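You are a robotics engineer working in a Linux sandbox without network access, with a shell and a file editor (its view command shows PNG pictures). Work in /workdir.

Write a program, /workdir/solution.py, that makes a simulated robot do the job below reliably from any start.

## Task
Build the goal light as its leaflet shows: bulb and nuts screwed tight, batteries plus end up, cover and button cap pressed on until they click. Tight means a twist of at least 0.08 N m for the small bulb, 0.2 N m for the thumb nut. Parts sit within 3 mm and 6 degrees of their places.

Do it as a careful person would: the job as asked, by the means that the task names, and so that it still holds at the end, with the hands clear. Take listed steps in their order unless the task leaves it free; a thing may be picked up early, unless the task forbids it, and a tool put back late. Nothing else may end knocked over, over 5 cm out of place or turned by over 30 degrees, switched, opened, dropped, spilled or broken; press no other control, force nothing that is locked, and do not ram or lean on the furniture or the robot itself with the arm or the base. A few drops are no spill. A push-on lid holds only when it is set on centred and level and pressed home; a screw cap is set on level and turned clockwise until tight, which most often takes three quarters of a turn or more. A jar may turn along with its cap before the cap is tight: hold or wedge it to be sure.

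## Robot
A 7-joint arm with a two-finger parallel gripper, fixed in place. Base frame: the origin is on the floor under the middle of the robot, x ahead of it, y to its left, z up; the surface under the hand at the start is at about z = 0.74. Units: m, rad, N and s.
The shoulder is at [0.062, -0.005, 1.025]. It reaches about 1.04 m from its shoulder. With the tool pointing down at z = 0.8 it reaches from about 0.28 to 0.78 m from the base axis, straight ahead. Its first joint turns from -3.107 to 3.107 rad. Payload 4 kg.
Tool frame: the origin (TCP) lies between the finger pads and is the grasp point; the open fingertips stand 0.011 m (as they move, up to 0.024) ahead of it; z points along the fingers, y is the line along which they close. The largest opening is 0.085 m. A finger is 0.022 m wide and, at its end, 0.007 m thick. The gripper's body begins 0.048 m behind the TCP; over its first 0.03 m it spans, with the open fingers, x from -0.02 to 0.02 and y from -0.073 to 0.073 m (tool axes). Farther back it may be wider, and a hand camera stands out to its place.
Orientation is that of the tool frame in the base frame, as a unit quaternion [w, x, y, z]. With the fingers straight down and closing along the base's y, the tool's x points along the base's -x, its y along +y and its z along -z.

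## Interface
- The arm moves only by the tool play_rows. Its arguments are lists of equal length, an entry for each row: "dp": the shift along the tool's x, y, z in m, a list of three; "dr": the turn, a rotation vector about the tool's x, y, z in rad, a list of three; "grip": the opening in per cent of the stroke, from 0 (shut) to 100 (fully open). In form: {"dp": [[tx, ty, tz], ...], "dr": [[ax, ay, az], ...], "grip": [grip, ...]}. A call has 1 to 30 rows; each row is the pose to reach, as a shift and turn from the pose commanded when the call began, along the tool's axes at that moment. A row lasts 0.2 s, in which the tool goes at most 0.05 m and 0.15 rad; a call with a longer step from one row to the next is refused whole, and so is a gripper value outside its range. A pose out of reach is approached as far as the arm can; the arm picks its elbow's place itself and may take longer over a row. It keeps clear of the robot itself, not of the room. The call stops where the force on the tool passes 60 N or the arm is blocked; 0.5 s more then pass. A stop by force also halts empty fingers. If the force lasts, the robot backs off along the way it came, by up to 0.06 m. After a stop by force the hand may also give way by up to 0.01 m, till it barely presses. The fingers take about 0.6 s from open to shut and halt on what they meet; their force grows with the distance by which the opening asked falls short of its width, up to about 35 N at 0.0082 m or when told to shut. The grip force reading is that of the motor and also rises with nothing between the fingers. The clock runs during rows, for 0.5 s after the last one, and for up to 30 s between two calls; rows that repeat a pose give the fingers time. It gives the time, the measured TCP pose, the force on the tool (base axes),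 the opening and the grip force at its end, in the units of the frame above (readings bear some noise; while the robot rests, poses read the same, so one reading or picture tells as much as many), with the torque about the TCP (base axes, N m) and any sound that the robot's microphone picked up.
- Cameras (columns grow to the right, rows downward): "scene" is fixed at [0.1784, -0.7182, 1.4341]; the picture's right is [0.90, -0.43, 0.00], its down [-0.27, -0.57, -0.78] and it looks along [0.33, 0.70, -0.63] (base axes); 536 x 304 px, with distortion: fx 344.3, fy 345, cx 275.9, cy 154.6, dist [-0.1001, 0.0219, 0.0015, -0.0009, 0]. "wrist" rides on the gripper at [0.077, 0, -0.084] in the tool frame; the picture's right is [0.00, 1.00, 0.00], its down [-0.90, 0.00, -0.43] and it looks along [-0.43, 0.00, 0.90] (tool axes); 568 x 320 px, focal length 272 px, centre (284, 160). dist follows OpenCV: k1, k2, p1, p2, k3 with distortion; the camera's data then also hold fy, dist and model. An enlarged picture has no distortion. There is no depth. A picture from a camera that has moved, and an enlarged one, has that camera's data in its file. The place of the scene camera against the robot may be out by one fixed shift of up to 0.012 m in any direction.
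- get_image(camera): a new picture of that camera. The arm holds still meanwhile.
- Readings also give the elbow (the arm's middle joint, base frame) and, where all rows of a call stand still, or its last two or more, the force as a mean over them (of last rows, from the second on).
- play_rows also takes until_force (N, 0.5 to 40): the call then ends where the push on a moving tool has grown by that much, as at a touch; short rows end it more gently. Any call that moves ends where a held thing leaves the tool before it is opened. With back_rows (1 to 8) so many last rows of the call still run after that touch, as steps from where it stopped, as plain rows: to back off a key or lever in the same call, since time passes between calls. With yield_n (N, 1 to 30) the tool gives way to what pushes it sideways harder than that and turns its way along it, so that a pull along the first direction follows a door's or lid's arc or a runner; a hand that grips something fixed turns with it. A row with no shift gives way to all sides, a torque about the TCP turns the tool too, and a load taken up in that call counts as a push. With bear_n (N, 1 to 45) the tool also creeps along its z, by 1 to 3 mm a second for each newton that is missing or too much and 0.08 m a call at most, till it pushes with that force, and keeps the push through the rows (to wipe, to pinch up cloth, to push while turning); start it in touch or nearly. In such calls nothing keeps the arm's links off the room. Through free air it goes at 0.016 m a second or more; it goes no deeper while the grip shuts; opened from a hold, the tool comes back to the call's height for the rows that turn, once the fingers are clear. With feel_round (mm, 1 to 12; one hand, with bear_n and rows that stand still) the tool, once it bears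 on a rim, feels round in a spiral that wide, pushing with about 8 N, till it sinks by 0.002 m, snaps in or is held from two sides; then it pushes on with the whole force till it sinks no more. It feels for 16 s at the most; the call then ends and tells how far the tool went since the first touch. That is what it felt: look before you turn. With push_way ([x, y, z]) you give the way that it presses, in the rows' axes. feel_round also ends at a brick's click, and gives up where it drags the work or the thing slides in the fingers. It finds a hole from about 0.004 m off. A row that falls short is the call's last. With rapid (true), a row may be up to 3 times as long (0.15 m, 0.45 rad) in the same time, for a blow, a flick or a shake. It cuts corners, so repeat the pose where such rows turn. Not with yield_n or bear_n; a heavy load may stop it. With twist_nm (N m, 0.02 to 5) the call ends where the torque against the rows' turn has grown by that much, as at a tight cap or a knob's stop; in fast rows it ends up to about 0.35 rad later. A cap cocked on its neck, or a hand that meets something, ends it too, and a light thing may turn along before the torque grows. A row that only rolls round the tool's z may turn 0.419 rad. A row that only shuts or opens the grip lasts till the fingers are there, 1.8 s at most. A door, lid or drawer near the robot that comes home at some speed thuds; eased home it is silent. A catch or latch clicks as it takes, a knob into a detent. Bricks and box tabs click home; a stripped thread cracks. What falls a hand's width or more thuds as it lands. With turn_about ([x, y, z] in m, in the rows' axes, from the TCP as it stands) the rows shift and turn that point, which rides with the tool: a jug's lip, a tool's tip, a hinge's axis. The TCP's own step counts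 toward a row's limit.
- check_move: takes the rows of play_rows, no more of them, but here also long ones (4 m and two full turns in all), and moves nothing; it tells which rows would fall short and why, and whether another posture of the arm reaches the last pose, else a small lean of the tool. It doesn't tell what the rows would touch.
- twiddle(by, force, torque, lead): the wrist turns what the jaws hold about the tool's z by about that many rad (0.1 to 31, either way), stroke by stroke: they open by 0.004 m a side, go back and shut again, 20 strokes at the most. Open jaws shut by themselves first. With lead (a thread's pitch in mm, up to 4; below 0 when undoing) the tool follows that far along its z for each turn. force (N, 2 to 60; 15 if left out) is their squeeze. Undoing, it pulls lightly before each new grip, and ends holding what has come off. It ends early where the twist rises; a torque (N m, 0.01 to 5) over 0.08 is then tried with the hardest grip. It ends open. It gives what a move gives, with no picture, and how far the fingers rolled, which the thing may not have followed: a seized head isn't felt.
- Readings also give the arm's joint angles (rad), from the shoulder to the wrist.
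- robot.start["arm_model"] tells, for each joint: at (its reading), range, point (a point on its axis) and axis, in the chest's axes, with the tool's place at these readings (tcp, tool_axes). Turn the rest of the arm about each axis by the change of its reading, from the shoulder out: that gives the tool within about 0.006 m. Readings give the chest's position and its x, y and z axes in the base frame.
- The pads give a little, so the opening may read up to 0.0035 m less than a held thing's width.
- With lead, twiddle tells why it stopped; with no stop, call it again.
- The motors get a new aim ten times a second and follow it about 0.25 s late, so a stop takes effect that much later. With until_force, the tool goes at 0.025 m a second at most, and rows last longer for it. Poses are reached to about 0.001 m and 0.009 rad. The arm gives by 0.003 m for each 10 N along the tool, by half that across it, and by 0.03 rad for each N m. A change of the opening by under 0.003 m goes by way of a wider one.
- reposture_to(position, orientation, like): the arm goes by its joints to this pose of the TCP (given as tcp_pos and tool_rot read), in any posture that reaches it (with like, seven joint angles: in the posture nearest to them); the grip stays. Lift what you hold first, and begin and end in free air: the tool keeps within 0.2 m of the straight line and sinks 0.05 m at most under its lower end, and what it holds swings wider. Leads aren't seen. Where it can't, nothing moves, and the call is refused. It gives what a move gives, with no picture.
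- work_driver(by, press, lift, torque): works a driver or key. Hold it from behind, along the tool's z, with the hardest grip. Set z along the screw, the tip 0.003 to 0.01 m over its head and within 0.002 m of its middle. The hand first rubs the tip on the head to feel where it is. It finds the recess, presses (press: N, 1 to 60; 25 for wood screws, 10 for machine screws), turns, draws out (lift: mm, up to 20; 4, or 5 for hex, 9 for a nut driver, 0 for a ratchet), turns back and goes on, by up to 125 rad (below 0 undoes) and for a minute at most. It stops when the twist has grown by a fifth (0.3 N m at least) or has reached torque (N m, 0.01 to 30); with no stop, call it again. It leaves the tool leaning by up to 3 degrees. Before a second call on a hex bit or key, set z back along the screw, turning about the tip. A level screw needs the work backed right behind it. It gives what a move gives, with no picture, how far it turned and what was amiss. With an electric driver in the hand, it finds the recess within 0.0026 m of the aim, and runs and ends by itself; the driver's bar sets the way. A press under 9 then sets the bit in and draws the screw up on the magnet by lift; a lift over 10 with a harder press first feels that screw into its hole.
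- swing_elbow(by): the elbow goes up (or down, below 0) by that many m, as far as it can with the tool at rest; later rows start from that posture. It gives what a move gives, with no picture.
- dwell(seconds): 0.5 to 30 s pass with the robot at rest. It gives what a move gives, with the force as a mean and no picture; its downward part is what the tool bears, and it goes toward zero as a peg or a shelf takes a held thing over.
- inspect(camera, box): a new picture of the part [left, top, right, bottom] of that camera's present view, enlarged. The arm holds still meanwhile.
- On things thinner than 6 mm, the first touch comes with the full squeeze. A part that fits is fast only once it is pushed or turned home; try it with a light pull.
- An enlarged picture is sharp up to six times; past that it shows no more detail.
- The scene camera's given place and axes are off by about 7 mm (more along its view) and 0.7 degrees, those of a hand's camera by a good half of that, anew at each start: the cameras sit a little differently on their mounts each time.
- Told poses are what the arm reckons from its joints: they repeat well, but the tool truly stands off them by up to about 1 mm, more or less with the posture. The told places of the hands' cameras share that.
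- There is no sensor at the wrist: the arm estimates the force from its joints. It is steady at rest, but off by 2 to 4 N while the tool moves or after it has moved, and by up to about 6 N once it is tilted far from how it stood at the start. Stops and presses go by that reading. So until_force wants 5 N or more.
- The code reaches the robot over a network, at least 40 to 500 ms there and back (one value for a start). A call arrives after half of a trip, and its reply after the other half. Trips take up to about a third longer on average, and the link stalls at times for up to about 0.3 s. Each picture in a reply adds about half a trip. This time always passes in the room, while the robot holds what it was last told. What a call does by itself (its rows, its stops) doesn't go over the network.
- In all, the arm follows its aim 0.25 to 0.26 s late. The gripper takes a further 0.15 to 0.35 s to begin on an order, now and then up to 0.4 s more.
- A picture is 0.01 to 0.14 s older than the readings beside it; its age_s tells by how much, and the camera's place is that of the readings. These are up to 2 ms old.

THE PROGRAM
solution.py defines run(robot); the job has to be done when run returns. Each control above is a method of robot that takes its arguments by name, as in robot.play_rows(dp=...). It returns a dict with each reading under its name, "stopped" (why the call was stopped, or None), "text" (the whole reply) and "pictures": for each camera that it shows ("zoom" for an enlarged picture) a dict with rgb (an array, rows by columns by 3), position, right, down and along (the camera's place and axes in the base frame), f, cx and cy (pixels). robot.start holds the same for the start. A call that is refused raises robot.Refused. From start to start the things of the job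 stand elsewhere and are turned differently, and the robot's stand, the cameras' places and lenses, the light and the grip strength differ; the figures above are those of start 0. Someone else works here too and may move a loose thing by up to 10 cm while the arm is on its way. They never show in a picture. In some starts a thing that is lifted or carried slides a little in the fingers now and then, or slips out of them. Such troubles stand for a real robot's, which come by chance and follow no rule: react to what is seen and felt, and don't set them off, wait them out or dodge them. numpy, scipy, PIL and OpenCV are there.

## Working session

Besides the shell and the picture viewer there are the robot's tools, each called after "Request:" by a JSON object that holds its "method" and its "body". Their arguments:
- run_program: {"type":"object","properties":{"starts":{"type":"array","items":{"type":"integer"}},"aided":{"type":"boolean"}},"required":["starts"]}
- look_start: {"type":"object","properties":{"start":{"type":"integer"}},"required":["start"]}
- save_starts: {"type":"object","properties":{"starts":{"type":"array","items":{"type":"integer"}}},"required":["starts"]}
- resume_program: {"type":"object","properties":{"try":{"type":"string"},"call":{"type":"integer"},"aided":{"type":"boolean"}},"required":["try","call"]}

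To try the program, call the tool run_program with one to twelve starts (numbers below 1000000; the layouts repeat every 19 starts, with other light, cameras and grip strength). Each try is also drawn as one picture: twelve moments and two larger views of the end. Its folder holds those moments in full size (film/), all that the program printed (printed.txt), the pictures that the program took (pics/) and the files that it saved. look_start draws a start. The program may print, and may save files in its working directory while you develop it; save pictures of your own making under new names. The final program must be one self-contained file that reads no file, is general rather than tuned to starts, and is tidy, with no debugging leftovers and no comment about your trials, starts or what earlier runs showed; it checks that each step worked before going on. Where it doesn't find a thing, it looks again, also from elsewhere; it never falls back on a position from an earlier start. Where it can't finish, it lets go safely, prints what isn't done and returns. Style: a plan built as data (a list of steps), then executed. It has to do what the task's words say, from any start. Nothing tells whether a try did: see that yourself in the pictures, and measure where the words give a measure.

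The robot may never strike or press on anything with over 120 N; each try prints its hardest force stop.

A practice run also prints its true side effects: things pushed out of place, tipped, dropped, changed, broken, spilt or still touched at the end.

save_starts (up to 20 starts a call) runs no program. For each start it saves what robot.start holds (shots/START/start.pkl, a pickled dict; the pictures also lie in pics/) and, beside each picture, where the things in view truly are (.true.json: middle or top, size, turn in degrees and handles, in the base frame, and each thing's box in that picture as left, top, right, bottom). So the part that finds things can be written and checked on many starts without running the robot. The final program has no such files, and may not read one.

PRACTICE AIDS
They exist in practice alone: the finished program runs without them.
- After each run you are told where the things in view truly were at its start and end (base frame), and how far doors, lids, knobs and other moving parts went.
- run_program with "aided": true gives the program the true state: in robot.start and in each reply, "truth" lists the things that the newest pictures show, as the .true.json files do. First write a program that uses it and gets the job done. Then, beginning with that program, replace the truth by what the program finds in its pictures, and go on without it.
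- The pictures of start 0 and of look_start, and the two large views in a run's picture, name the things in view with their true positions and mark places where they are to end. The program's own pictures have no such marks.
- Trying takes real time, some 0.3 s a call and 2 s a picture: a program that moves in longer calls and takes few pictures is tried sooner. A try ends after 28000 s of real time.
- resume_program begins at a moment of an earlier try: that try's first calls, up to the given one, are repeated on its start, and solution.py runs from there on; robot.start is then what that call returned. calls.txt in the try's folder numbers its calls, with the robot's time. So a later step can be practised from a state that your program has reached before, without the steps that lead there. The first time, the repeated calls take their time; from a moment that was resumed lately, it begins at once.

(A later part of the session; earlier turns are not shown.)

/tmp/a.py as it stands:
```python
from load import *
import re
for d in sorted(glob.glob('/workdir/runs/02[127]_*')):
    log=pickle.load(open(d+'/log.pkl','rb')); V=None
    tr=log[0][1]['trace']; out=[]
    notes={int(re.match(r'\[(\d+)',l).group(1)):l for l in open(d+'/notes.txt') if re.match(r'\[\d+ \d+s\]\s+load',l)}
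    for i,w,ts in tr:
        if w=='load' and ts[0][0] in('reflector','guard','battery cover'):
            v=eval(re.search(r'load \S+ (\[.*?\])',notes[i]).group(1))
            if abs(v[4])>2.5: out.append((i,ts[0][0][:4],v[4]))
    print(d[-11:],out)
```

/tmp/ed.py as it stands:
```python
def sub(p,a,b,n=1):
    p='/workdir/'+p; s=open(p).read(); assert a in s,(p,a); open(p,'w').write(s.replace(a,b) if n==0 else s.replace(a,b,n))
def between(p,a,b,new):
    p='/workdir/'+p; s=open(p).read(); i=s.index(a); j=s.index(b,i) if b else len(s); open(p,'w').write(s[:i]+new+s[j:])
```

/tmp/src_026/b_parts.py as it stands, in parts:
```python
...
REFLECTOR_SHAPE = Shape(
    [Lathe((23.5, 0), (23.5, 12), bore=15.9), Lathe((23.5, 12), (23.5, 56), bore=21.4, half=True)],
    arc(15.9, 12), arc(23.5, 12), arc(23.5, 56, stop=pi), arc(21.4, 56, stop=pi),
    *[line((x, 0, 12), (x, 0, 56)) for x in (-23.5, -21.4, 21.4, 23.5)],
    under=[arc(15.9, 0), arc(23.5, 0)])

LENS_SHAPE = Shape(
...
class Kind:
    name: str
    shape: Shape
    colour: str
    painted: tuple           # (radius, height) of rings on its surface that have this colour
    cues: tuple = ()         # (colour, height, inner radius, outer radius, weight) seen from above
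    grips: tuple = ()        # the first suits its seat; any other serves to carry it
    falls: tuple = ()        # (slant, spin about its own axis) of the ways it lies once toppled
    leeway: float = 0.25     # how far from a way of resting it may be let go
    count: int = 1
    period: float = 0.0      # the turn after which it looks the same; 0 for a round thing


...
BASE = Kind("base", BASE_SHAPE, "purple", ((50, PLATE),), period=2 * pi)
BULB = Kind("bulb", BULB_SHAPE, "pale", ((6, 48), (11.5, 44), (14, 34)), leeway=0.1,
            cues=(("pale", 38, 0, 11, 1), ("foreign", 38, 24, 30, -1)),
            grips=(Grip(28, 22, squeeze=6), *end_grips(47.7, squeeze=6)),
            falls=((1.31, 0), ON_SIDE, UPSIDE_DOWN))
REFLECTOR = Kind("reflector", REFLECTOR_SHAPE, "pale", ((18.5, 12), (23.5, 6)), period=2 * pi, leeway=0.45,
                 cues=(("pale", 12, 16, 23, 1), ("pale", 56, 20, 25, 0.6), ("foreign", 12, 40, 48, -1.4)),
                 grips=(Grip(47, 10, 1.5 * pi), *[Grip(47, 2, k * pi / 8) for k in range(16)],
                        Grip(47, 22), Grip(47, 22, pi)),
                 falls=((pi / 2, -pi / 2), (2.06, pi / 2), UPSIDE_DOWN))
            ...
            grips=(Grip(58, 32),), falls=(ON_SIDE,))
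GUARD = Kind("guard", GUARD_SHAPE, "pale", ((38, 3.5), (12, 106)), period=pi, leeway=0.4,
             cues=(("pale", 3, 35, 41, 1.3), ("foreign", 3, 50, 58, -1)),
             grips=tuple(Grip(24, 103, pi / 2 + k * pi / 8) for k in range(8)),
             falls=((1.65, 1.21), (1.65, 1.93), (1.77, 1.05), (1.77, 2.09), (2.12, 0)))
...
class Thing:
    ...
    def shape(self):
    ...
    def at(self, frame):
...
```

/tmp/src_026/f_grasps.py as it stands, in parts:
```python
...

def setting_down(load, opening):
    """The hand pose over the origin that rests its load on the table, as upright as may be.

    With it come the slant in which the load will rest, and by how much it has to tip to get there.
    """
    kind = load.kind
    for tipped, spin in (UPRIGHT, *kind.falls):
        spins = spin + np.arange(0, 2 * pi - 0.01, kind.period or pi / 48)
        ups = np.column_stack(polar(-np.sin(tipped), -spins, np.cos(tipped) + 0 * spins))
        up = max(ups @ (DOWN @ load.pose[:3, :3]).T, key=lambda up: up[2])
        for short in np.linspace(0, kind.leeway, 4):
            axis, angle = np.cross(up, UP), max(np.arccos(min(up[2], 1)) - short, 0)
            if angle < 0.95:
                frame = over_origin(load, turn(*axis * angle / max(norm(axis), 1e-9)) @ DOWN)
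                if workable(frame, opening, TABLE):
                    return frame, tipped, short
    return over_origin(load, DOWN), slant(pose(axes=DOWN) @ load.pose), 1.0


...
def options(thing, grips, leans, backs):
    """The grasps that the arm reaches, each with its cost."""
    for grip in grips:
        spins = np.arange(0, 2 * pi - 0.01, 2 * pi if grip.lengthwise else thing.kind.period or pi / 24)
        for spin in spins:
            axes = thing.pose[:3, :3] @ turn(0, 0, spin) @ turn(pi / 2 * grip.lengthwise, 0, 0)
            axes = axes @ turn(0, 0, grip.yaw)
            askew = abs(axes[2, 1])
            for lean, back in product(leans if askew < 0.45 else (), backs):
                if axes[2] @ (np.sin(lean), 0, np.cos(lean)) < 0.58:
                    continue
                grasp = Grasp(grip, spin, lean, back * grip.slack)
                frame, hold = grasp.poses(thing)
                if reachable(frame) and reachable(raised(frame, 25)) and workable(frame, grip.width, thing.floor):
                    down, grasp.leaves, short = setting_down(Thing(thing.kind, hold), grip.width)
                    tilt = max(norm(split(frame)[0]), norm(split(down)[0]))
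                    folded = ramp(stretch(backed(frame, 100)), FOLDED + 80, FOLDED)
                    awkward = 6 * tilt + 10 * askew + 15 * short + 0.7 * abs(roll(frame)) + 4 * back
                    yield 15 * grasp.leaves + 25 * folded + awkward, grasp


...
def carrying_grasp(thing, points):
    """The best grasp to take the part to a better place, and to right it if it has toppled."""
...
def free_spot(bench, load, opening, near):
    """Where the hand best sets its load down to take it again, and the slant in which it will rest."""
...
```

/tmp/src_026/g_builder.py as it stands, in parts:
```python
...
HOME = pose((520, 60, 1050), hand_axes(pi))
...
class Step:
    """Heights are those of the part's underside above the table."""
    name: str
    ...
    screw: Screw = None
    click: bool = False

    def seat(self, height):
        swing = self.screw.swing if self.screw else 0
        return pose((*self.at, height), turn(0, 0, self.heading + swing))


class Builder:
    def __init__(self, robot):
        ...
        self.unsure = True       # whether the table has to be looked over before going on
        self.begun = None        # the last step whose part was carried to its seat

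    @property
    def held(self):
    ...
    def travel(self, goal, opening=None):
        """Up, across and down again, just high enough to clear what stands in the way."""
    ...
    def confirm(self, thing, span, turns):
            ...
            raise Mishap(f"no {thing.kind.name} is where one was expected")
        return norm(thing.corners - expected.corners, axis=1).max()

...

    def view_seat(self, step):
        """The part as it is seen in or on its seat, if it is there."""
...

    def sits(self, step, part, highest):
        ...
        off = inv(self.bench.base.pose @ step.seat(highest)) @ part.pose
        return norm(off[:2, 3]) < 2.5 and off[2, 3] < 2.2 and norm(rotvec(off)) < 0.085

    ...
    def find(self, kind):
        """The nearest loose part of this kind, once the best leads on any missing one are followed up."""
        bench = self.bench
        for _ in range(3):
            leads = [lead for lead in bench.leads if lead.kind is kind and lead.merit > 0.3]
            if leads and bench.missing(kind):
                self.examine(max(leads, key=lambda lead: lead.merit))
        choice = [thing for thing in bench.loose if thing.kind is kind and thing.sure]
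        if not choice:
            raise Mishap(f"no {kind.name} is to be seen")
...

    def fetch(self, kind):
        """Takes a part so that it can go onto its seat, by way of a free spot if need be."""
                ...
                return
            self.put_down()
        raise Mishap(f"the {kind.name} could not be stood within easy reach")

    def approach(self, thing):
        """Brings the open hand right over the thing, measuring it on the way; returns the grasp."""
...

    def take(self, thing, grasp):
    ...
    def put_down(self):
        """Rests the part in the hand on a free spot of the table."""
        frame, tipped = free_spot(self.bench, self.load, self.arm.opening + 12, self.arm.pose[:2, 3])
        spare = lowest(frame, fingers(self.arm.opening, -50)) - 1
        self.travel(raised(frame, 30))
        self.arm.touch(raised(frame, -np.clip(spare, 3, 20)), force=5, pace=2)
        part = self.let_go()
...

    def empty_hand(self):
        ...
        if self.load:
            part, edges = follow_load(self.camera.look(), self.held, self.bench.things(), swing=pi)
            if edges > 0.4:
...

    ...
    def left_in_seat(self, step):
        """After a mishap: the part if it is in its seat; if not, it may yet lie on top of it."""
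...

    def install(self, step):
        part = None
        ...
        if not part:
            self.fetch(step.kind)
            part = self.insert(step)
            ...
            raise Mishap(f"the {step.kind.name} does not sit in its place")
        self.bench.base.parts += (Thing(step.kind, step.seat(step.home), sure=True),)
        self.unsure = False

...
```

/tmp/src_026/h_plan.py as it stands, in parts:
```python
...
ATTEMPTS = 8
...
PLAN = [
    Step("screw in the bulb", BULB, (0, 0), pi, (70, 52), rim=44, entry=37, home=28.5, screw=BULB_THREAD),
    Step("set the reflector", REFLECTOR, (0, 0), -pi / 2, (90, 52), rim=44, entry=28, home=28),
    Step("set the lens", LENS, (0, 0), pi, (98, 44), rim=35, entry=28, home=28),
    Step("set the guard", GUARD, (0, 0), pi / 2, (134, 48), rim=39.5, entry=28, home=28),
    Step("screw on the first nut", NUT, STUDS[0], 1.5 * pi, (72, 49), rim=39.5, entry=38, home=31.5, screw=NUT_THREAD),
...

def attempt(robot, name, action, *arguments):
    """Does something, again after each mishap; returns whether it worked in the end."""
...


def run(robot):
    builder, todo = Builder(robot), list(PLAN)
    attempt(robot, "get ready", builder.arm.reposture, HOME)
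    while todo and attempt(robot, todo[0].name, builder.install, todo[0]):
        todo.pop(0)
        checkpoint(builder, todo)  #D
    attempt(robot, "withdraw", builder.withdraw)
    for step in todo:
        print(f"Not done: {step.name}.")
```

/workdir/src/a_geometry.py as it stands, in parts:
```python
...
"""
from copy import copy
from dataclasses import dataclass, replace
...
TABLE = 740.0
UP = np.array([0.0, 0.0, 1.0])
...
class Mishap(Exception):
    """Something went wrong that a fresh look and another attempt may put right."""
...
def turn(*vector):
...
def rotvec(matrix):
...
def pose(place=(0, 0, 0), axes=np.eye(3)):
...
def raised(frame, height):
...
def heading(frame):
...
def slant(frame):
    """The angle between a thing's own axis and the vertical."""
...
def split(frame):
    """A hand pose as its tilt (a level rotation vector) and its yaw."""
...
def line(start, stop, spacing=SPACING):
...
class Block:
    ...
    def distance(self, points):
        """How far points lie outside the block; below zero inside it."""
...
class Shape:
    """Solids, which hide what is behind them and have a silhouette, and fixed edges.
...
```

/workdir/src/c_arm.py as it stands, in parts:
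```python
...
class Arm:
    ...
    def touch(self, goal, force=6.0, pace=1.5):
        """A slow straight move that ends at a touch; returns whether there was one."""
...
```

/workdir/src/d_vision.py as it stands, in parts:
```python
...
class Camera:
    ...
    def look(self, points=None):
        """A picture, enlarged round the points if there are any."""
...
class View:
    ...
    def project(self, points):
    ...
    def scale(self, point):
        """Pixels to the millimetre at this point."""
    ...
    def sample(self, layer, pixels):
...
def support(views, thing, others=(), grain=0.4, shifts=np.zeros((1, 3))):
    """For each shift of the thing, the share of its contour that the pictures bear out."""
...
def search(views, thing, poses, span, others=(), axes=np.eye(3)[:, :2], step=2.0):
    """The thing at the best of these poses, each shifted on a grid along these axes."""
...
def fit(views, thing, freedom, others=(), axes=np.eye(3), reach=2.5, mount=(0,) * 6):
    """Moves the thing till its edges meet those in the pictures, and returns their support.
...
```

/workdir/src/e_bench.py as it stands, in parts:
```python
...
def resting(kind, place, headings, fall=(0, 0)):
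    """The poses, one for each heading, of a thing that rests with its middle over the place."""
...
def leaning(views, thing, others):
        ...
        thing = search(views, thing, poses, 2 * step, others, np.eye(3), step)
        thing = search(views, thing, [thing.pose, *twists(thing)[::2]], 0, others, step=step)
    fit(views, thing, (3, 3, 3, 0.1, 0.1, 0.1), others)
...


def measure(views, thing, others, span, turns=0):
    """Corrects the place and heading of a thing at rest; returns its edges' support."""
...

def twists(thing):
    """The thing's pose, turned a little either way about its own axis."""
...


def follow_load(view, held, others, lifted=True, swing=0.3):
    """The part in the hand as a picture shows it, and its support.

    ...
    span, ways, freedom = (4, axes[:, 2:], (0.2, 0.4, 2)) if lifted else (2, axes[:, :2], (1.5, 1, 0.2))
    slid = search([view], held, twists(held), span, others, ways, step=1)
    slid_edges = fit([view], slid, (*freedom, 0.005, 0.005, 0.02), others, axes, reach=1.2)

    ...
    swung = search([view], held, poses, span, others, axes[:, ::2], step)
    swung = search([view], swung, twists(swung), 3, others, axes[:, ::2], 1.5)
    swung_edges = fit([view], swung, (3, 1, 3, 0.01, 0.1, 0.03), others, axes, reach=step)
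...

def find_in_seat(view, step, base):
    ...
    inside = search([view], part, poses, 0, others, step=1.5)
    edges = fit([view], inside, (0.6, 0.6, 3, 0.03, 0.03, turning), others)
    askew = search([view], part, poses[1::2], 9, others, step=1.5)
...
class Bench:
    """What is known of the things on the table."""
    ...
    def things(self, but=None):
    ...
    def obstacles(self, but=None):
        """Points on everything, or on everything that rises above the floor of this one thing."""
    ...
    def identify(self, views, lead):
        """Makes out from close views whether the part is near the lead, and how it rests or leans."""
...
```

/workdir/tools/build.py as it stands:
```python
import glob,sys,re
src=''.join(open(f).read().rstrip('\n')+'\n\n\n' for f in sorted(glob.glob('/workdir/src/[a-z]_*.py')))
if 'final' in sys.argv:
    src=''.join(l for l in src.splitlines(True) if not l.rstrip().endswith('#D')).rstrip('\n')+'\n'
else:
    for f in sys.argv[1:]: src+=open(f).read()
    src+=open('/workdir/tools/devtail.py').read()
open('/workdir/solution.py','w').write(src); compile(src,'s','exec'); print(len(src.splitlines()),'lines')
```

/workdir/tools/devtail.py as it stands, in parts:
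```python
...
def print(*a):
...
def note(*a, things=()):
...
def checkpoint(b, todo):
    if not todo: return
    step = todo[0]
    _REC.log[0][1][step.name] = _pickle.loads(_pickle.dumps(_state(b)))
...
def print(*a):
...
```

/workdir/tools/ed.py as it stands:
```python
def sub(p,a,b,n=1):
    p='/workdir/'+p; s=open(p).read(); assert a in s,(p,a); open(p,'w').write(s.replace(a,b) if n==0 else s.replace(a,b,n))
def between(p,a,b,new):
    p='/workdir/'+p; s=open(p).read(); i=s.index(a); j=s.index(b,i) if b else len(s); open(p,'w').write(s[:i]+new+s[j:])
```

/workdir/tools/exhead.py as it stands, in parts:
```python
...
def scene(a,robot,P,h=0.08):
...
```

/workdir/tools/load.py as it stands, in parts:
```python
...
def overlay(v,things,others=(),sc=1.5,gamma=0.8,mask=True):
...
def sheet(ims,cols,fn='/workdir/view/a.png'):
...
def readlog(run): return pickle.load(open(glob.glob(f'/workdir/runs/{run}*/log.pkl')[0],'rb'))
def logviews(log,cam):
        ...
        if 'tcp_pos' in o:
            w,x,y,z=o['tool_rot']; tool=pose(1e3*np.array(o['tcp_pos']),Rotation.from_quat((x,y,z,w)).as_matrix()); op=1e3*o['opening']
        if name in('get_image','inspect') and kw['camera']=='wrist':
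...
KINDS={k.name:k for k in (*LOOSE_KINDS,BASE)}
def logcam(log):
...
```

```bash
cd /workdir && sed -i 's/if abs(v\[4\])>2.5/if len(v)>4 and abs(v[4])>2.5/' /tmp/a.py && tools/py /tmp/a.py; grep -h "seat" runs/02[1237]_*/notes.txt | head -0; for r in runs/02[1237]_*; do echo -n "$r "; grep -A30 "== set the reflector" $r/notes.txt | grep " seat " | head -1 | cut -c1-90; echo; done | grep -v '^$'
```

```text
/021_start4 []
/021_start5 []
/021_start8 []
022_start10 []
022_start11 []
022_start12 []
022_start13 []
022_start14 []
022_start15 []
022_start16 []
/022_start9 []
27_start101 [(150, 'refl', -31.9)]
027_start44 [(91, 'refl', 25.5)]
027_start45 [(114, 'refl', 6.4), (128, 'refl', 19.1), (133, 'refl', 18.6), (167, 'refl', 19.1), (170, 'refl', -25.5), (176, 'refl', 12.8)]
runs/021_start4 [111 256s]    seat 0.78 [-0.5, 0.4, 0.0, 0.9, 0.0, 0.5] | 0.78 [-0.5, 0.5, 0.1, 1.0, 0.0, 
runs/021_start5 [84 213s]    seat 0.74 [-0.6, 1.4, 0.1, 0.6, 0.1, 1.3] | 0.75 [-0.6, 1.5, 0.6, 0.6, 0.1, 1
runs/021_start8 [89 198s]    seat 0.79 [-0.6, 1.2, 0.1, 0.6, 0.2, -2.1] | 0.8 [-0.6, 1.3, 0.4, 0.7, 0.2, -
runs/022_start10 [100 241s]    seat 0.78 [0.0, 1.1, 0.5, 1.0, 0.2, 0.1] | 0.78 [0.0, 1.2, 0.7, 1.1, 0.2, -0
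runs/022_start11 [99 221s]    seat 0.77 [-0.3, 0.1, 0.5, 0.6, -0.1, 1.0] | 0.77 [-0.3, 0.1, 0.6, 0.5, -0.1,
runs/022_start12 [88 214s]    seat 0.77 [0.4, 0.9, 0.0, 0.8, 0.0, -0.8] | 0.78 [0.4, 1.0, 0.3, 0.9, 0.0, -1
runs/022_start13 [105 236s]    seat 0.76 [-0.0, 0.7, 0.4, 0.7, -0.0, 0.0] | 0.76 [-0.0, 0.7, 0.5, 0.7, -0.0
runs/022_start14 [91 193s]    seat 0.79 [0.6, 0.7, 0.3, 0.9, 0.2, 0.5] | 0.79 [0.6, 0.8, 0.4, 0.9, 0.2, 0.5
runs/022_start15 [90 218s]    seat 0.79 [-0.2, 0.5, 0.3, 1.1, 0.1, 0.3] | 0.79 [-0.3, 0.6, 0.4, 1.1, 0.1, 0
runs/022_start16 [92 196s]    seat 0.77 [0.7, 1.2, 0.1, 0.8, -0.3, 0.4] | 0.79 [0.7, 1.4, 0.4, 0.8, -0.4, 0
runs/022_start9 [87 187s]    seat 0.78 [-0.7, 1.2, 0.1, 0.8, -0.1, 0.9] | 0.79 [-0.7, 1.4, 0.3, 0.9, -0.1,
runs/023_start17 [193 422s]    seat 0.18 [0.2, 0.5, 13.4, 2.2, -1.3, 0.0] | 0.42 [-1.1, 15.2, 23.1, 4.4, 2.
runs/023_start18 [314 539s]    seat 0.75 [-0.1, 0.6, 0.5, 0.9, 0.0, -14.9] | 0.76 [-0.1, 0.7, 0.6, 0.9, 0.0
runs/023_start38 [168 360s]    seat 0.78 [0.6, 0.9, 0.1, 1.0, -0.3, -9.8] | 0.79 [0.6, 1.0, 0.3, 1.1, -0.2,
runs/023_start39 [161 334s]    seat 0.78 [0.2, 1.0, 0.1, 1.0, -0.0, -0.9] | 0.79 [0.2, 1.1, 0.3, 1.0, -0.0,
runs/027_start101 [158 355s]    seat 0.66 [-0.2, 0.6, 0.5, 0.9, -0.5, 0.5] | 0.77 [-0.2, 0.6, 0.4, 0.9, -0.3
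runs/027_start44 [103 221s]    seat 0.73 [0.4, 0.6, 0.0, 1.0, -0.0, 2.2] | 0.77 [0.4, 0.7, 0.3, 1.0, -0.2, 
runs/027_start45 [183 484s]    seat 0.79 [-0.5, 1.7, 0.6, 1.0, 0.2, -3.3] | 0.79 [-0.6, 1.8, 1.1, 1.1, 0.2,
```

```bash
cd /workdir && cat > /tmp/a.py <<'E'
from load import *
import re
ims=[]
for d in sorted(glob.glob('/workdir/runs/02[127]_*')):
    log=pickle.load(open(d+'/log.pkl','rb')); V=logviews(log,logcam(log))
    tr=log[0][1]['trace']
    i,w,ts=[t for t in tr if t[1]=='seat' and t[2][0][0]=='reflector'][-1]
    base=Thing(BASE,[t for t in tr if t[1]=='base' and t[0]<=i][-1][2][0][1],(Thing(BULB,pose((0,0,28.5))),))
    t=Thing(REFLECTOR,ts[0][1]); v=V[i]
    s=search([v],t,twists(t),0,[base],step=1.0); e=fit([v],s,(.6,.6,3,.03,.03,.08),[base])
    off=inv(base.pose@PLAN[1].seat(28))@s.pose
    print(d[-11:],i,round(e,2),off[:3,3],np.degrees(rotvec(off)), 'old',np.degrees(heading(inv(base.pose@PLAN[1].seat(28))@t.pose)).round(1))
    if '027' in d: ims.append(overlay(v,[s],sc=0.9,mask=False))
    out=[]
    for i,w,ts in tr:
        if w=='load' and ts[0][0] in('reflector','guard'):
            t=Thing(KINDS[ts[0][0]],ts[0][1]); v=V[i]; loc=inv(v.tool)@t.pose
            sc=np.array([support([v],t.at(p),[base],0.5)[0] for p in twists(t)])
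            out.append(f"{ts[0][0][0]}{i}:{sc[14]:.2f}/{sc.max():.2f}/{np.median(sc):.2f}")
    print('     ',*out)
sheet(ims,3)
E
tools/py /tmp/a.py
```

```text
/021_start4 111 0.78 [-0.52  0.48  0.02] [0.56 0.03 0.36] old 0.3
      r95:0.66/0.69/0.61 r98:0.50/0.52/0.44 r103:0.57/0.59/0.50 g156:0.63/0.63/0.39 g159:0.62/0.62/0.38 g164:0.55/0.55/0.32
/021_start5 84 0.75 [-0.6   1.47  0.36] [0.37 0.05 1.27] old 0.7
      r72:0.56/0.57/0.52 r75:0.54/0.55/0.48 r77:0.60/0.61/0.53 g132:0.65/0.65/0.37 g135:0.63/0.63/0.39 g140:0.55/0.55/0.30
/021_start8 89 0.8 [-0.6   1.33  0.32] [ 0.4   0.11 -1.38] old -1.2
      r74:0.57/0.57/0.52 r77:0.61/0.61/0.50 r82:0.63/0.64/0.53 g123:0.65/0.65/0.39 g126:0.62/0.62/0.39 g131:0.57/0.57/0.33
022_start10 100 0.78 [0.01 1.16 0.63] [ 0.62  0.11 -0.12] old 0.0
      r85:0.58/0.66/0.58 r88:0.45/0.51/0.43 r91:0.51/0.58/0.49 g152:0.67/0.67/0.40 g155:0.62/0.62/0.39 g158:0.53/0.53/0.32
022_start11 99 0.77 [-0.27  0.09  0.44] [ 0.33 -0.07  0.62] old 0.6
      r84:0.63/0.68/0.61 r87:0.48/0.52/0.45 r90:0.59/0.63/0.55 g217:0.65/0.65/0.38 g220:0.45/0.60/0.38 g226:0.42/0.53/0.32
022_start12 88 0.78 [0.43 1.02 0.21] [ 0.49  0.   -0.63] old -0.5
      r76:0.60/0.64/0.54 r79:0.50/0.51/0.43 r82:0.57/0.59/0.50 g126:0.64/0.64/0.30 g140:0.61/0.61/0.36 g143:0.62/0.62/0.38 g147:0.55/0.55/0.33
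022_start13 105 0.77 [-0.05  0.68  0.46] [ 0.41 -0.01  0.1 ] old 0.0
      r87:0.53/0.63/0.54 r90:0.45/0.51/0.43 r96:0.55/0.62/0.54 g153:0.63/0.63/0.38 g156:0.40/0.59/0.38 g162:0.34/0.54/0.32 g171:0.34/0.54/0.33 g177:0.28/0.40/0.26 g186:0.36/0.56/0.32 g195:0.27/0.35/0.23 g204:0.34/0.52/0.32 g213:0.31/0.46/0.29 g222:0.27/0.43/0.25 g250:0.64/0.64/0.40 g253:0.26/0.32/0.19 g259:0.32/0.50/0.28 g268:0.33/0.53/0.29 g277:0.31/0.51/0.30 g282:0.34/0.52/0.30 g288:0.34/0.51/0.29 g297:0.25/0.38/0.21 g303:0.36/0.57/0.32 g309:0.27/0.36/0.23 g347:0.64/0.64/0.38 g350:0.61/0.61/0.37 g353:0.55/0.55/0.34
022_start14 91 0.79 [0.62 0.77 0.37] [0.54 0.1  0.27] old 0.3
      r76:0.64/0.67/0.59 r79:0.48/0.50/0.43 r82:0.56/0.59/0.50 g140:0.53/0.54/0.23 g154:0.64/0.64/0.40 g157:0.61/0.61/0.37 g163:0.53/0.53/0.30
022_start15 90 0.79 [-0.25  0.57  0.38] [0.66 0.05 0.26] old 0.2
      r75:0.59/0.62/0.56 r78:0.53/0.53/0.47 r81:0.64/0.64/0.56 g125:0.62/0.62/0.41 g139:0.68/0.68/0.41 g142:0.63/0.63/0.39 g145:0.57/0.57/0.32
022_start16 92 0.77 [0.66 1.37 0.36] [ 0.47 -0.21  0.77] old 0.2
      r77:0.60/0.65/0.58 r80:0.52/0.54/0.45 r83:0.59/0.61/0.51 g151:0.65/0.65/0.39 g154:0.62/0.62/0.39 g157:0.59/0.59/0.34
/022_start9 87 0.79 [-0.68  1.36  0.26] [ 0.53 -0.04  0.67] old 0.5
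      r73:0.55/0.61/0.54 r76:0.54/0.57/0.50 r80:0.56/0.61/0.51 g134:0.65/0.65/0.40 g137:0.61/0.61/0.37 g143:0.55/0.55/0.32
27_start101 158 0.76 [-0.26  0.52  0.24] [  0.55  -0.19 -19.12] old 0.3
      r144:0.65/0.65/0.57 r147:0.55/0.55/0.47 r150:0.63/0.63/0.53 g208:0.62/0.62/0.37 g211:0.61/0.61/0.37 g217:0.51/0.51/0.31
027_start44 103 0.75 [0.38 0.66 0.1 ] [ 0.59 -0.08  9.02] old 1.2
      r91:0.65/0.65/0.58 r94:0.60/0.60/0.51 r97:0.69/0.69/0.60 g185:0.62/0.62/0.38 g188:0.62/0.62/0.39 g194:0.57/0.57/0.33
027_start45 183 0.79 [-0.57  1.8   1.  ] [ 0.62  0.09 -2.17] old -1.9
      r114:0.79/0.80/0.71 r128:0.67/0.67/0.57 r131:0.42/0.44/0.37 r133:0.75/0.75/0.70 r167:0.63/0.64/0.56 r170:0.57/0.57/0.49 r176:0.66/0.67/0.57 g241:0.60/0.60/0.39 g255:0.62/0.62/0.37 g294:0.64/0.64/0.38 g297:0.60/0.60/0.36 g303:0.54/0.54/0.32
```

View /workdir/view/a.png

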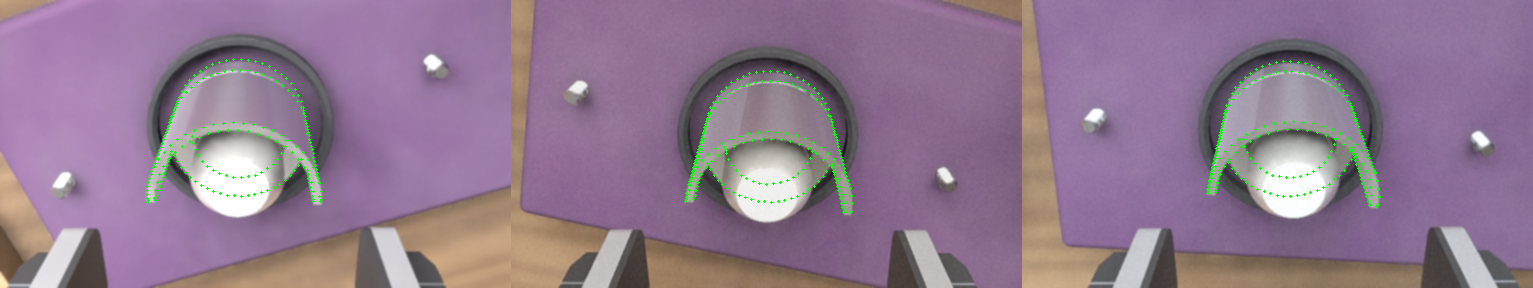

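```bash
cd /workdir && cat > /tmp/a.py <<'E'
from load import *
import re,json
import data
def toolat(log,k):
    while 'tcp_pos' not in log[k][2]: k-=1
    o=log[k][2]; w,x,y,z=o['tool_rot']; return pose(1e3*np.array(o['tcp_pos']),Rotation.from_quat((x,y,z,w)).as_matrix())
S=REFLECTOR_SHAPE
S2=Shape(S.solids,S.fixed,*[line((s*21.6,0,56),(s*23.3,0,56),0.28) for s in (-1,1)],under=S.under)
K2=replace(REFLECTOR,shape=S2)
for d in sorted(glob.glob('/workdir/runs/02[127]_*')):
    log=pickle.load(open(d+'/log.pkl','rb')); V=logviews(log,logcam(log))
    tr=log[0][1]['trace']; s0=int(d.split('start')[1])%19+19
    T=[t for t in json.load(open(glob.glob(f'/workdir/shots/{s0}/**/*scene.true.json',recursive=True)[0])) ] if 1 else 0
    i,w,ts=[t for t in tr if t[1]=='seat' and t[2][0][0]=='reflector'][-1]
    base=Thing(BASE,[t for t in tr if t[1]=='base' and t[0]<=i][-1][2][0][1],(Thing(BULB,pose((0,0,28.5))),))
    j,_,cs=[t for t in tr if t[1]=='confirm' and t[0]<i][-1]
    k=[t for t in tr if t[1]=='load' and t[0]>j][0][0]
    row=[]
    for K in (REFLECTOR,K2):
        c=Thing(K,cs[0][1]); measure([V[j]],c,[],6,2)
        carried=toolat(log,i-2)@inv(toolat(log,k))@c.pose
        home=base.pose@PLAN[1].seat(28)
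        t=Thing(K,home); v=V[i]
        t=search([v],t,[raised(p,0) for p in twists(t)],1.5,[base],step=1.5); e=fit([v],t,(.6,.6,3,.03,.03,.08),[base])
        sc=np.array([support([v],t.at(p),[base],0.5)[0] for p in twists(t)])
        row+=[f"confirm {np.degrees(heading(c.pose)):7.1f} carried {np.degrees(heading(inv(home)@carried)):5.1f} seen {np.degrees(heading(inv(home)@t.pose)):5.1f} e{e:.2f} drop2 {sc[14]-max(sc[12],sc[16]):.3f}"]
    print(d[-8:],*row,sep=' | ')
E
tools/py /tmp/a.py; python3 - <<'E'
import json,glob
for s in (4,5,8,10,11,12,13,14,15,16,9,6,7):
    f=glob.glob(f'/workdir/shots/{s+19}/**/*scene.true.json',recursive=True)[0]; T=json.load(open(f))
    T=T if isinstance(T,list) else T.get('things',T)
    print(s,[ {k:v for k,v in t.items() if 'turn' in k} for t in T if 'reflector' in str(t.get('name'))],end='; ')
E
```

```text
1_start4 | confirm    72.6 carried   0.2 seen  -0.7 e0.76 drop2 0.026 | confirm    72.5 carried   0.1 seen  -0.1 e0.77 drop2 0.083
1_start5 | confirm   179.1 carried  -0.8 seen   0.2 e0.75 drop2 -0.013 | confirm   179.8 carried  -0.1 seen   0.7 e0.76 drop2 0.052
1_start8 | confirm    -1.6 carried   0.4 seen  -1.6 e0.80 drop2 0.015 | confirm    -1.9 carried   0.1 seen  -1.4 e0.80 drop2 0.065
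_start10 | confirm   153.3 carried   0.1 seen  -0.2 e0.78 drop2 0.023 | confirm   153.4 carried   0.2 seen   0.5 e0.78 drop2 0.070
_start11 | confirm    68.9 carried   0.1 seen   0.6 e0.77 drop2 0.009 | confirm    68.6 carried  -0.2 seen   0.5 e0.77 drop2 0.059
_start12 | confirm    91.1 carried  -0.1 seen  -0.3 e0.78 drop2 0.038 | confirm    91.8 carried   0.6 seen  -0.3 e0.78 drop2 0.085
_start13 | confirm    10.7 carried   0.2 seen  -0.4 e0.77 drop2 0.011 | confirm    10.5 carried  -0.0 seen   0.0 e0.77 drop2 0.063
_start14 | confirm   138.4 carried   0.0 seen   0.9 e0.78 drop2 -0.004 | confirm   138.5 carried   0.2 seen   0.6 e0.79 drop2 0.042
_start15 | confirm    -0.6 carried   0.5 seen   0.2 e0.79 drop2 0.018 | confirm    -0.7 carried   0.4 seen   0.2 e0.79 drop2 0.070
_start16 | confirm   178.6 carried  -0.4 seen   0.3 e0.78 drop2 0.002 | confirm   178.3 carried  -0.7 seen   0.3 e0.79 drop2 0.054
2_start9 | confirm  -159.6 carried  -0.1 seen   0.7 e0.79 drop2 0.013 | confirm  -159.0 carried   0.5 seen   0.1 e0.78 drop2 0.056
start101 | confirm    37.6 carried -18.7 seen -19.6 e0.77 drop2 0.015 | confirm    37.1 carried -19.2 seen -19.6 e0.77 drop2 0.068
_start44 | confirm    36.3 carried  14.4 seen   8.8 e0.76 drop2 0.041 | confirm    36.3 carried  14.5 seen   9.2 e0.75 drop2 0.091
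_start45 | confirm  -112.8 carried   4.0 seen  -2.3 e0.79 drop2 0.023 | confirm  -112.9 carried   3.9 seen  -1.7 e0.79 drop2 0.083
4 [{}]; 5 [{}]; 8 [{}]; 10 [{}]; 11 [{}]; 12 [{}]; 13 [{}]; 14 [{}]; 15 [{}]; 16 [{}]; 9 [{}]; 6 [{}]; 7 [{}]; 
```

```bash
cd /workdir && cat > /tmp/e.py <<'E'
from ed import *
sub('src/b_parts.py','''    *[line((x, 0, 12), (x, 0, 56)) for x in (-23.5, -21.4, 21.4, 23.5)],
''','''    *[line((x, 0, 12), (x, 0, 56)) for x in (-23.5, -21.4, 21.4, 23.5)],
    *[line((21.6 * s, 0, 56), (23.3 * s, 0, 56), 0.28) for s in (-1, 1)],
''')
sub('src/b_parts.py','''    count: int = 1
''','''    twist: float = 0.0       # how far it can be seen to twist while it is held
    count: int = 1
''')
sub('src/b_parts.py',"period=pi, leeway=0.4,","period=pi, leeway=0.4, twist=0.3,")
between('src/e_bench.py','def twists(thing):','def follow_load','''def twists(thing, reach):
    """The thing's pose, turned in small steps up to this far either way about its own axis."""
    step = 1.5 / thing.shape.radius
    count = int(min(reach, thing.kind.period / 2) / step)
    return [thing.pose @ pose(axes=turn(0, 0, k * step)) for k in range(-count, count + 1)]


''')
sub('src/e_bench.py',"[thing.pose, *twists(thing)[::2]]","twists(thing, 25 / thing.shape.radius)")
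sub('src/e_bench.py',"twists(held), span","twists(held, held.kind.twist), span")
sub('src/e_bench.py',"twists(swung), 3","twists(swung, held.kind.twist), 3")
sub('src/e_bench.py','''    edges = fit([view], inside,''','''    inside = search([view], inside, twists(inside, pi), 0, others, step=1.5)
    edges = fit([view], inside,''')
sub('src/g_builder.py',"norm(rotvec(off)) < 0.085","norm(rotvec(off)) < 0.075")
# put-down: look how the load hangs before lowering it
between('src/g_builder.py','''        frame, tipped = free_spot(''','''        spare = lowest''','''        for _ in range(3):
            frame, tipped = free_spot(self.bench, self.load, self.arm.opening + 12, self.arm.pose[:2, 3])
            self.travel(raised(frame, 30))
            if self.find_load() < 4:
                break
''')
sub('src/g_builder.py','''        self.travel(raised(frame, 30))
        self.arm.touch(''','''        self.arm.touch(''')
between('src/g_builder.py','''            part, edges = follow_load(self.camera.look(), self.held''','''            self.put_down()

    # ---''','''            self.find_load()
''')
sub('src/g_builder.py','''    def view_seat(self''','''    def find_load(self):
        """Finds the part in the hand, however far it has swung; returns by how much it has moved."""
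        expected = self.held
        part, edges = follow_load(self.camera.look(), expected, self.bench.things(), swing=pi)
        if edges > 0.4:
            self.load.pose = inv(self.arm.pose) @ part.pose
        return moved(self.held, expected)

    def view_seat(self''')
sub('src/g_builder.py',"        return norm(thing.corners - expected.corners, axis=1).max()","        return moved(thing, expected)")
open('/workdir/src/b_parts.py','a').write('''

def moved(thing, before):
    return norm(thing.corners - before.corners, axis=1).max()
''')
sub('src/f_grasps.py','def setting_down(load, opening):','def setting_down(load, opening, leeway):')
sub('src/f_grasps.py','np.linspace(0, kind.leeway, 4)','np.linspace(0, leeway, 4)')
sub('src/f_grasps.py','setting_down(Thing(thing.kind, hold), grip.width)','setting_down(Thing(thing.kind, hold), grip.width, thing.kind.leeway)')
sub('src/f_grasps.py','setting_down(load, opening)\n','setting_down(load, opening, load.kind.leeway + 0.06)\n')
E
tools/py /tmp/e.py; grep -n "opening" src/f_grasps.py | head -30; cat > /tmp/a.py <<'E'
from load import *
import time
log=readlog('026_start43'); V=logviews(log,logcam(log)); vs=[V[k] for k in (343,345,347)]
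i,_,ts=[t for t in log[0][1]['trace'] if t[1]=='found' and t[0]==349][0]
T=[Thing(KINDS[n],p,sure=True) for n,p in ts]
b=Bench(); b.base=T[0]; b.loose=[t for t in T[1:] if slant(t.pose)<.3]
lead=Thing(GUARD,resting(GUARD,(665,10,TABLE+28),[0],GUARD.falls[0])[0])
t0=time.time(); b.identify(vs,lead); print(time.time()-t0)
import load
t=b.loose[-1]
print(t.kind.name,t.middle)
E
tools/py /tmp/a.py
```

```text
12:    opening: float = STROKE
32:        return within_reach(backed(frame, height - lowest(frame, fingers(self.opening, -50))))
35:def workable(frame, opening, floor):
37:    return frame[2, 2] < -np.cos(0.95) and lowest(frame, hand(opening)[6:], floor) > 8
40:def setting_down(load, opening, leeway):
54:                if workable(frame, opening, TABLE):
101:            opening = min(width + spare, STROKE)
102:            room = min(clearance([frame], opening, points), shut)
104:                best, least = replace(grasp, opening=opening, room=room), cost + risk + cramped(room)
138:def free_spots(bench, load, down, opening, near):
151:                    and clearance([frame], opening, points, load) > 12):
163:def free_spot(bench, load, opening, near):
165:    down, tipped, _ = setting_down(load, opening, load.kind.leeway + 0.06)
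167:    for frame, _ in zip(free_spots(bench, load, down, opening, near), range(48)):
   identify guard [668.9, 21.17, 807.75] 0.88/s1.65/z28 0.86/s1.65/z28 0.83/s1.77/z28 0.83/s1.77/z28 | 0.73/s1.75/z33 1.07/s1.55/z24 0.87/s1.64/z29 0.97/s1.95/z35 0.92/s1.92/z28
147.39756441116333
guard [668.9   21.17 807.75]
```

```bash
cd /workdir && cat > /tmp/e.py <<'E'
from ed import *
between('src/d_vision.py','''        if len(points):
            x, y = normals.T''','''    return total / count''','''        if len(points):
            every = 1 + len(points) * len(shifts) // 100_000
            x, y = normals[::every].T
            field = view.field(grain * view.scale(thing.middle))
            found = view.sample(field, view.project(points[::every] + shifts[:, None]))
            total += (found[..., 0] @ (x * x - y * y) + found[..., 1] @ (2 * x * y)) * len(points) / len(x)
            count += len(points)
''')
E
tools/py /tmp/e.py; cat >> /tmp/a.py <<'E'
sheet([overlay(v,[t],[T[0]],sc=1.6,mask=False)[60:420,:700] for v in vs[:2]],2)
g=carrying_grasp(t,b.obstacles(t)); print(g)
E
tools/py /tmp/a.py
```

```text
   identify guard [668.8, 21.3, 808.07] 0.87/s1.65/z28 0.82/s1.65/z28 0.82/s1.77/z28 0.81/s1.77/z28 | 0.73/s1.75/z33 1.07/s1.55/z25 0.85/s1.67/z6 0.95/s1.95/z30 -0.01/s1.94/z12
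101.50831317901611
guard [668.8   21.3  808.07]
Grasp(grip=Grip(width=24, tips=103, yaw=1.5707963267948966, squeeze=12.0, slack=5.0, lengthwise=False), spin=np.float64(3.141592653589793), lean=np.float64(-1.0), back=0.0, opening=42, room=np.float64(5.912452772889959), leaves=0, direct=False)
```

View /workdir/view/a.png

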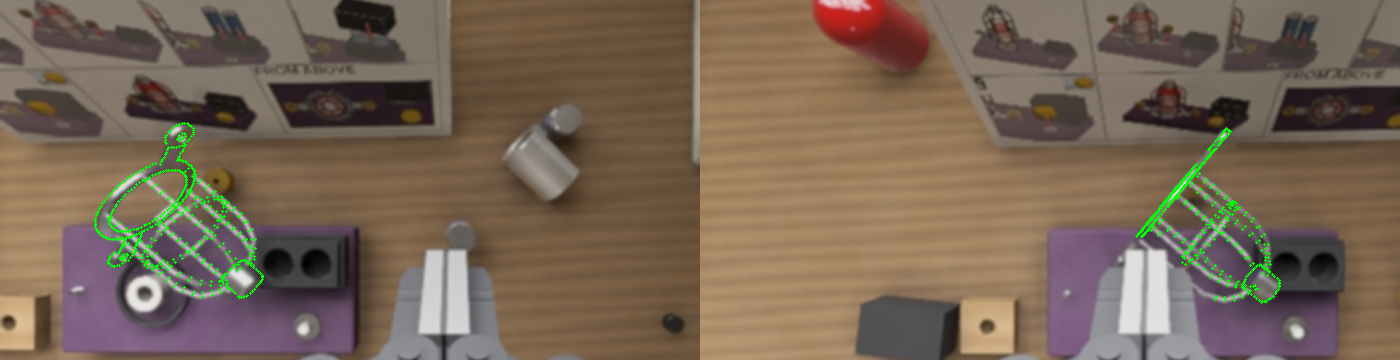

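```bash
cd /workdir && cat > /tmp/e.py <<'E'
from ed import *
sub('src/a_geometry.py',"from copy import copy","from collections import Counter\nfrom copy import copy")
sub('src/g_builder.py','''    click: bool = False

''','''    click: bool = False
    covers: bool = False    # whether it goes over a part that only rests in its seat

''')
sub('src/g_builder.py','''        self.begun = None        # the last step whose part was carried to its seat
''','''        self.begun = None        # the last step whose part was carried to its seat
        self.done = []
''')
between('src/g_builder.py','    def fetch(self','    def approach(self','''    def fetch(self, step):
        """Takes a part so that it can go onto its seat, by way of a free spot if need be."""
        for _ in range(6):
            thing = self.find(step.kind)
            in_the_way = self.bench.base.distance(thing.middle * (1, 1, 0) + TABLE * UP) < 0
            if step.covers and self.begun is step and not in_the_way:
                self.recheck()
            thing.sure = False
            grasp = self.approach(thing)
            self.take(thing, grasp)
            if grasp.direct and not (step.covers and in_the_way):
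                return
            self.put_down()
        raise Mishap(f"the {step.kind.name} could not be stood within easy reach")

''')
sub('src/g_builder.py','''    def install(self, step):''','''    def record(self, done):
        self.done = done
        self.bench.base.parts = tuple(Thing(step.kind, step.seat(step.home), sure=True) for step in done)

    def recheck(self):
        """Makes sure that a mishap with the next part has not knocked the last one out of its place."""
        *earlier, self.begun = done = self.done
        self.record(earlier)
        if not self.left_in_seat(self.begun):
            raise Mishap(f"the {self.begun.kind.name} is no longer in its place")
        self.record(done)

    def install(self, step):''')
sub('src/g_builder.py',"self.fetch(step.kind)","self.fetch(step)")
sub('src/g_builder.py','''        self.bench.base.parts += (Thing(step.kind, step.seat(step.home), sure=True),)
''','''        self.record([*self.done, step])
''')
sub('src/h_plan.py',"rim=35, entry=28, home=28)","rim=35, entry=28, home=28, covers=True)")
sub('src/h_plan.py',"rim=39.5, entry=28, home=28)","rim=39.5, entry=28, home=28, covers=True)")
between('src/h_plan.py','def attempt(',None,'''def run(robot):
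    builder, mishaps = Builder(robot), Counter()

    def worked(name, action, *arguments):
        try:
            note("==", name)  #D
            action(*arguments)
            checkpoint(builder, PLAN[len(builder.done):])  #D
            return True
        except (Mishap, robot.Refused) as mishap:
            note("!!!!")  #D
            print(f"While trying to {name}: {mishap}.")
            mishaps[name] += 1
            return False

    worked("get ready", builder.arm.reposture, HOME)
    while len(builder.done) < len(PLAN) and max(mishaps.values(), default=0) < ATTEMPTS:
        step = PLAN[len(builder.done)]
        worked(step.name, builder.install, step)
    for _ in range(ATTEMPTS):
        if worked("withdraw", builder.withdraw):
            break
    for step in PLAN[len(builder.done):]:
        print(f"Not done: {step.name}.")
''')
sub('tools/devtail.py',"    if not todo: return\n","    if not todo or b.bench.base is None: return\n")
E
tools/py /tmp/e.py; python3 tools/build.py; sed -n '/def left_in_seat/,$p' src/g_builder.py
```

```text
1827 lines
    def left_in_seat(self, step):
        """After a mishap: the part if it is in its seat; if not, it may yet lie on top of it."""
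        bench, grip = self.bench, step.kind.grips[0]
        axes = (bench.base.pose @ step.seat(0))[:3, :3] @ hand_axes(grip.yaw)
        self.travel(self.viewpoint(step, axes), min(grip.width + 18, STROKE))
        part = self.view_seat(step)
        if part and self.sits(step, part, step.entry):
            bench.loose = [thing for thing in bench.loose if thing.sure or apart(thing, part) > 25]
            return part
        on_top = Thing(step.kind, bench.base.pose @ step.seat(step.rim), merit=0.5)
        bench.leads.append(replace(part, merit=LIKELY) if part else on_top)
        return None

    def record(self, done):
        self.done = done
        self.bench.base.parts = tuple(Thing(step.kind, step.seat(step.home), sure=True) for step in done)

    def recheck(self):
        """Makes sure that a mishap with the next part has not knocked the last one out of its place."""
        *earlier, self.begun = done = self.done
        self.record(earlier)
        if not self.left_in_seat(self.begun):
            raise Mishap(f"the {self.begun.kind.name} is no longer in its place")
        self.record(done)

    def install(self, step):
        part = None
        if self.unsure:
            self.empty_hand()
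            self.survey()
            if self.begun is step and self.bench.missing(step.kind):
                part = self.left_in_seat(step)
        self.unsure = True
        if not part:
            self.fetch(step)
            part = self.insert(step)
        try:
            if step.screw:
                self.screw(step, part)
            elif step.click:
                self.click(step, part)
        finally:
            if self.load:
                self.let_go()
        self.arm.move(self.viewpoint(step, self.arm.aim[:3, :3]), pace=25)
        part = self.view_seat(step)
        if not (part and self.sits(step, part, step.home)):
            raise Mishap(f"the {step.kind.name} does not sit in its place")
        self.record([*self.done, step])
        self.unsure = False

    def withdraw(self):
        self.empty_hand()
        self.travel(HOME)
```

```bash
cd /workdir && cat > /tmp/e.py <<'E'
from ed import *
between('dev/stress.py','def run(robot):',None,'''_plain_run = run
def run(robot):
    _random.seed(int(robot.start["pictures"]["scene"]["rgb"].sum()))
    _plain_run(robot)
''')
E
tools/py /tmp/e.py; python3 tools/build.py dev/stress.py
```

```text
1862 lines
```

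Request:
{"method": "run_program", "body": {"starts": [46,47]}}

```text
start 46: the program ran to its end; ended at 1106 s after 422 calls; force stops 0; side effects: none; picture: runs/028_start46/film.png
truly, at the start (base frame, m): lamp reflector middle [0.405, 0.265, 0.768], turned -3.0 degrees; red lens middle [0.701, 0.297, 0.786], turned -105.0 degrees; wire guard middle [0.558, 0.486, 0.798], turned -105.0 degrees; blue battery middle [0.622, -0.356, 0.765], turned -138.0 degrees; blue battery middle [0.45, 0.056, 0.765], turned 126.0 degrees; small bulb middle [0.474, 0.185, 0.764], turned 113.0 degrees; thumb nut middle [0.68, 0.073, 0.747], turned -4.0 degrees; thumb nut middle [0.475, -0.035, 0.747], turned 23.0 degrees; battery cover middle [0.556, -0.163, 0.758], turned 150.0 degrees; yellow button cap middle [0.55, -0.285, 0.749], turned 71.0 degrees; bulb rest middle [0.535, 0.285, 0.749], turned -90.0 degrees; goal light base middle [0.57, 0.087, 0.769], turned -90.0 degrees
truly, at the end (base frame, m): lamp reflector middle [0.57, 0.136, 0.796], turned -90.0 degrees; red lens middle [0.956, 0.359, 0.769], turned -73.0 degrees; wire guard middle [0.558, 0.486, 0.798], turned -105.0 degrees; blue battery middle [0.622, -0.356, 0.765], turned -138.0 degrees; blue battery middle [0.45, 0.056, 0.765], turned 126.0 degrees; small bulb middle [0.57, 0.135, 0.792], turned -166.0 degrees; thumb nut middle [0.68, 0.073, 0.747], turned -4.0 degrees; thumb nut middle [0.475, -0.035, 0.747], turned 23.0 degrees; battery cover middle [0.556, -0.163, 0.758], turned 150.0 degrees; yellow button cap middle [0.55, -0.285, 0.749], turned 71.0 degrees; goal light base middle [0.57, 0.088, 0.769], turned -90.0 degrees; bulb rest middle [0.535, 0.285, 0.749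], turned -90.0 degrees; goal light leaflet middle [0.858, 0.027, 0.873], turned -95.0 degrees
truly, parts that move: neck spring turns from 0 (shut) to 10 (open) degrees: 0 at the start, 0 to 0 on the way, 0 at the end
[262] While trying to set the lens: there is no way to take hold of the lens.
[286] While trying to set the lens: there is no way to take hold of the lens.
[312] While trying to set the lens: there is no way to take hold of the lens.
[339] While trying to set the lens: there is no way to take hold of the lens.
[365] While trying to set the lens: there is no way to take hold of the lens.
[392] While trying to set the lens: there is no way to take hold of the lens.
[419] While trying to set the lens: there is no way to take hold of the lens.
[422] Not done: set the lens.
[422] Not done: set the guard.
[422] Not done: screw on the first nut.
[422] Not done: screw on the second nut.
[422] Not done: put in the first battery.
[422] Not done: put in the second battery.
[422] Not done: press on the cover.
[422] Not done: press on the button cap.
[422] cpu 317 sim 1106 calls 423

start 47: the program ran to its end; ended at 1320 s after 609 calls; force stops 0; side effects: gl nut1 on the floor; picture: runs/028_start47/film.png
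truly, at the start (base frame, m): lamp reflector middle [0.397, 0.161, 0.768], turned -159.0 degrees; red lens middle [0.786, 0.27, 0.786], turned -137.0 degrees; wire guard middle [0.54, 0.301, 0.798], turned 1.0 degrees; blue battery middle [0.4, 0.001, 0.765], turned -62.0 degrees; blue battery middle [0.618, -0.264, 0.765], turned 2.0 degrees; small bulb middle [0.671, 0.007, 0.764], turned -91.0 degrees; thumb nut middle [0.57, -0.257, 0.747], turned 58.0 degrees; thumb nut middle [0.496, -0.222, 0.747], turned 154.0 degrees; battery cover middle [0.783, -0.364, 0.758], turned 67.0 degrees; yellow button cap middle [0.444, -0.353, 0.749], turned -59.0 degrees; bulb rest middle [0.535, 0.185, 0.749], turned -90.0 degrees; goal light base middle [0.57, -0.013, 0.769], turned -90.0 degrees; goal light leaflet middle [0.826, -0.012, 0.873], turned -94.0 degrees
truly, at the end (base frame, m): red lens middle [0.57, 0.035, 0.814], turned -120.0 degrees; wire guard middle [0.571, 0.035, 0.826], turned -90.0 degrees; blue battery middle [0.4, 0.001, 0.765], turned -62.0 degrees; blue battery middle [0.618, -0.264, 0.765], turned 2.0 degrees; thumb nut middle [0.57, 0.105, 0.785], turned 169.0 degrees; battery cover middle [0.783, -0.364, 0.758], turned 67.0 degrees; yellow button cap middle [0.444, -0.353, 0.749], turned -59.0 degrees; goal light base middle [0.57, -0.012, 0.769], turned -90.0 degrees; bulb rest middle [0.535, 0.185, 0.749], turned -90.0 degrees; goal light leaflet middle [0.826, -0.012, 0.873], turned -94.0 degrees
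truly, parts that move: neck spring turns from 0 (shut) to 10 (open) degrees: 0 at the start, 0 to 0 on the way, 0 at the end
[438] While trying to screw on the second nut: no thumb nut is to be seen.
[469] While trying to screw on the second nut: no thumb nut is to be seen.
[494] While trying to screw on the second nut: no thumb nut is to be seen.
[528] While trying to screw on the second nut: no thumb nut is to be seen.
[554] While trying to screw on the second nut: no thumb nut is to be seen.
[571] While trying to screw on the second nut: no thumb nut is to be seen.
[590] While trying to screw on the second nut: no thumb nut is to be seen.
[606] While trying to screw on the second nut: no thumb nut is to be seen.
[609] Not done: screw on the second nut.
[609] Not done: put in the first battery.
[609] Not done: put in the second battery.
[609] Not done: press on the cover.
[609] Not done: press on the button cap.
[609] cpu 612 sim 1320 calls 610
```

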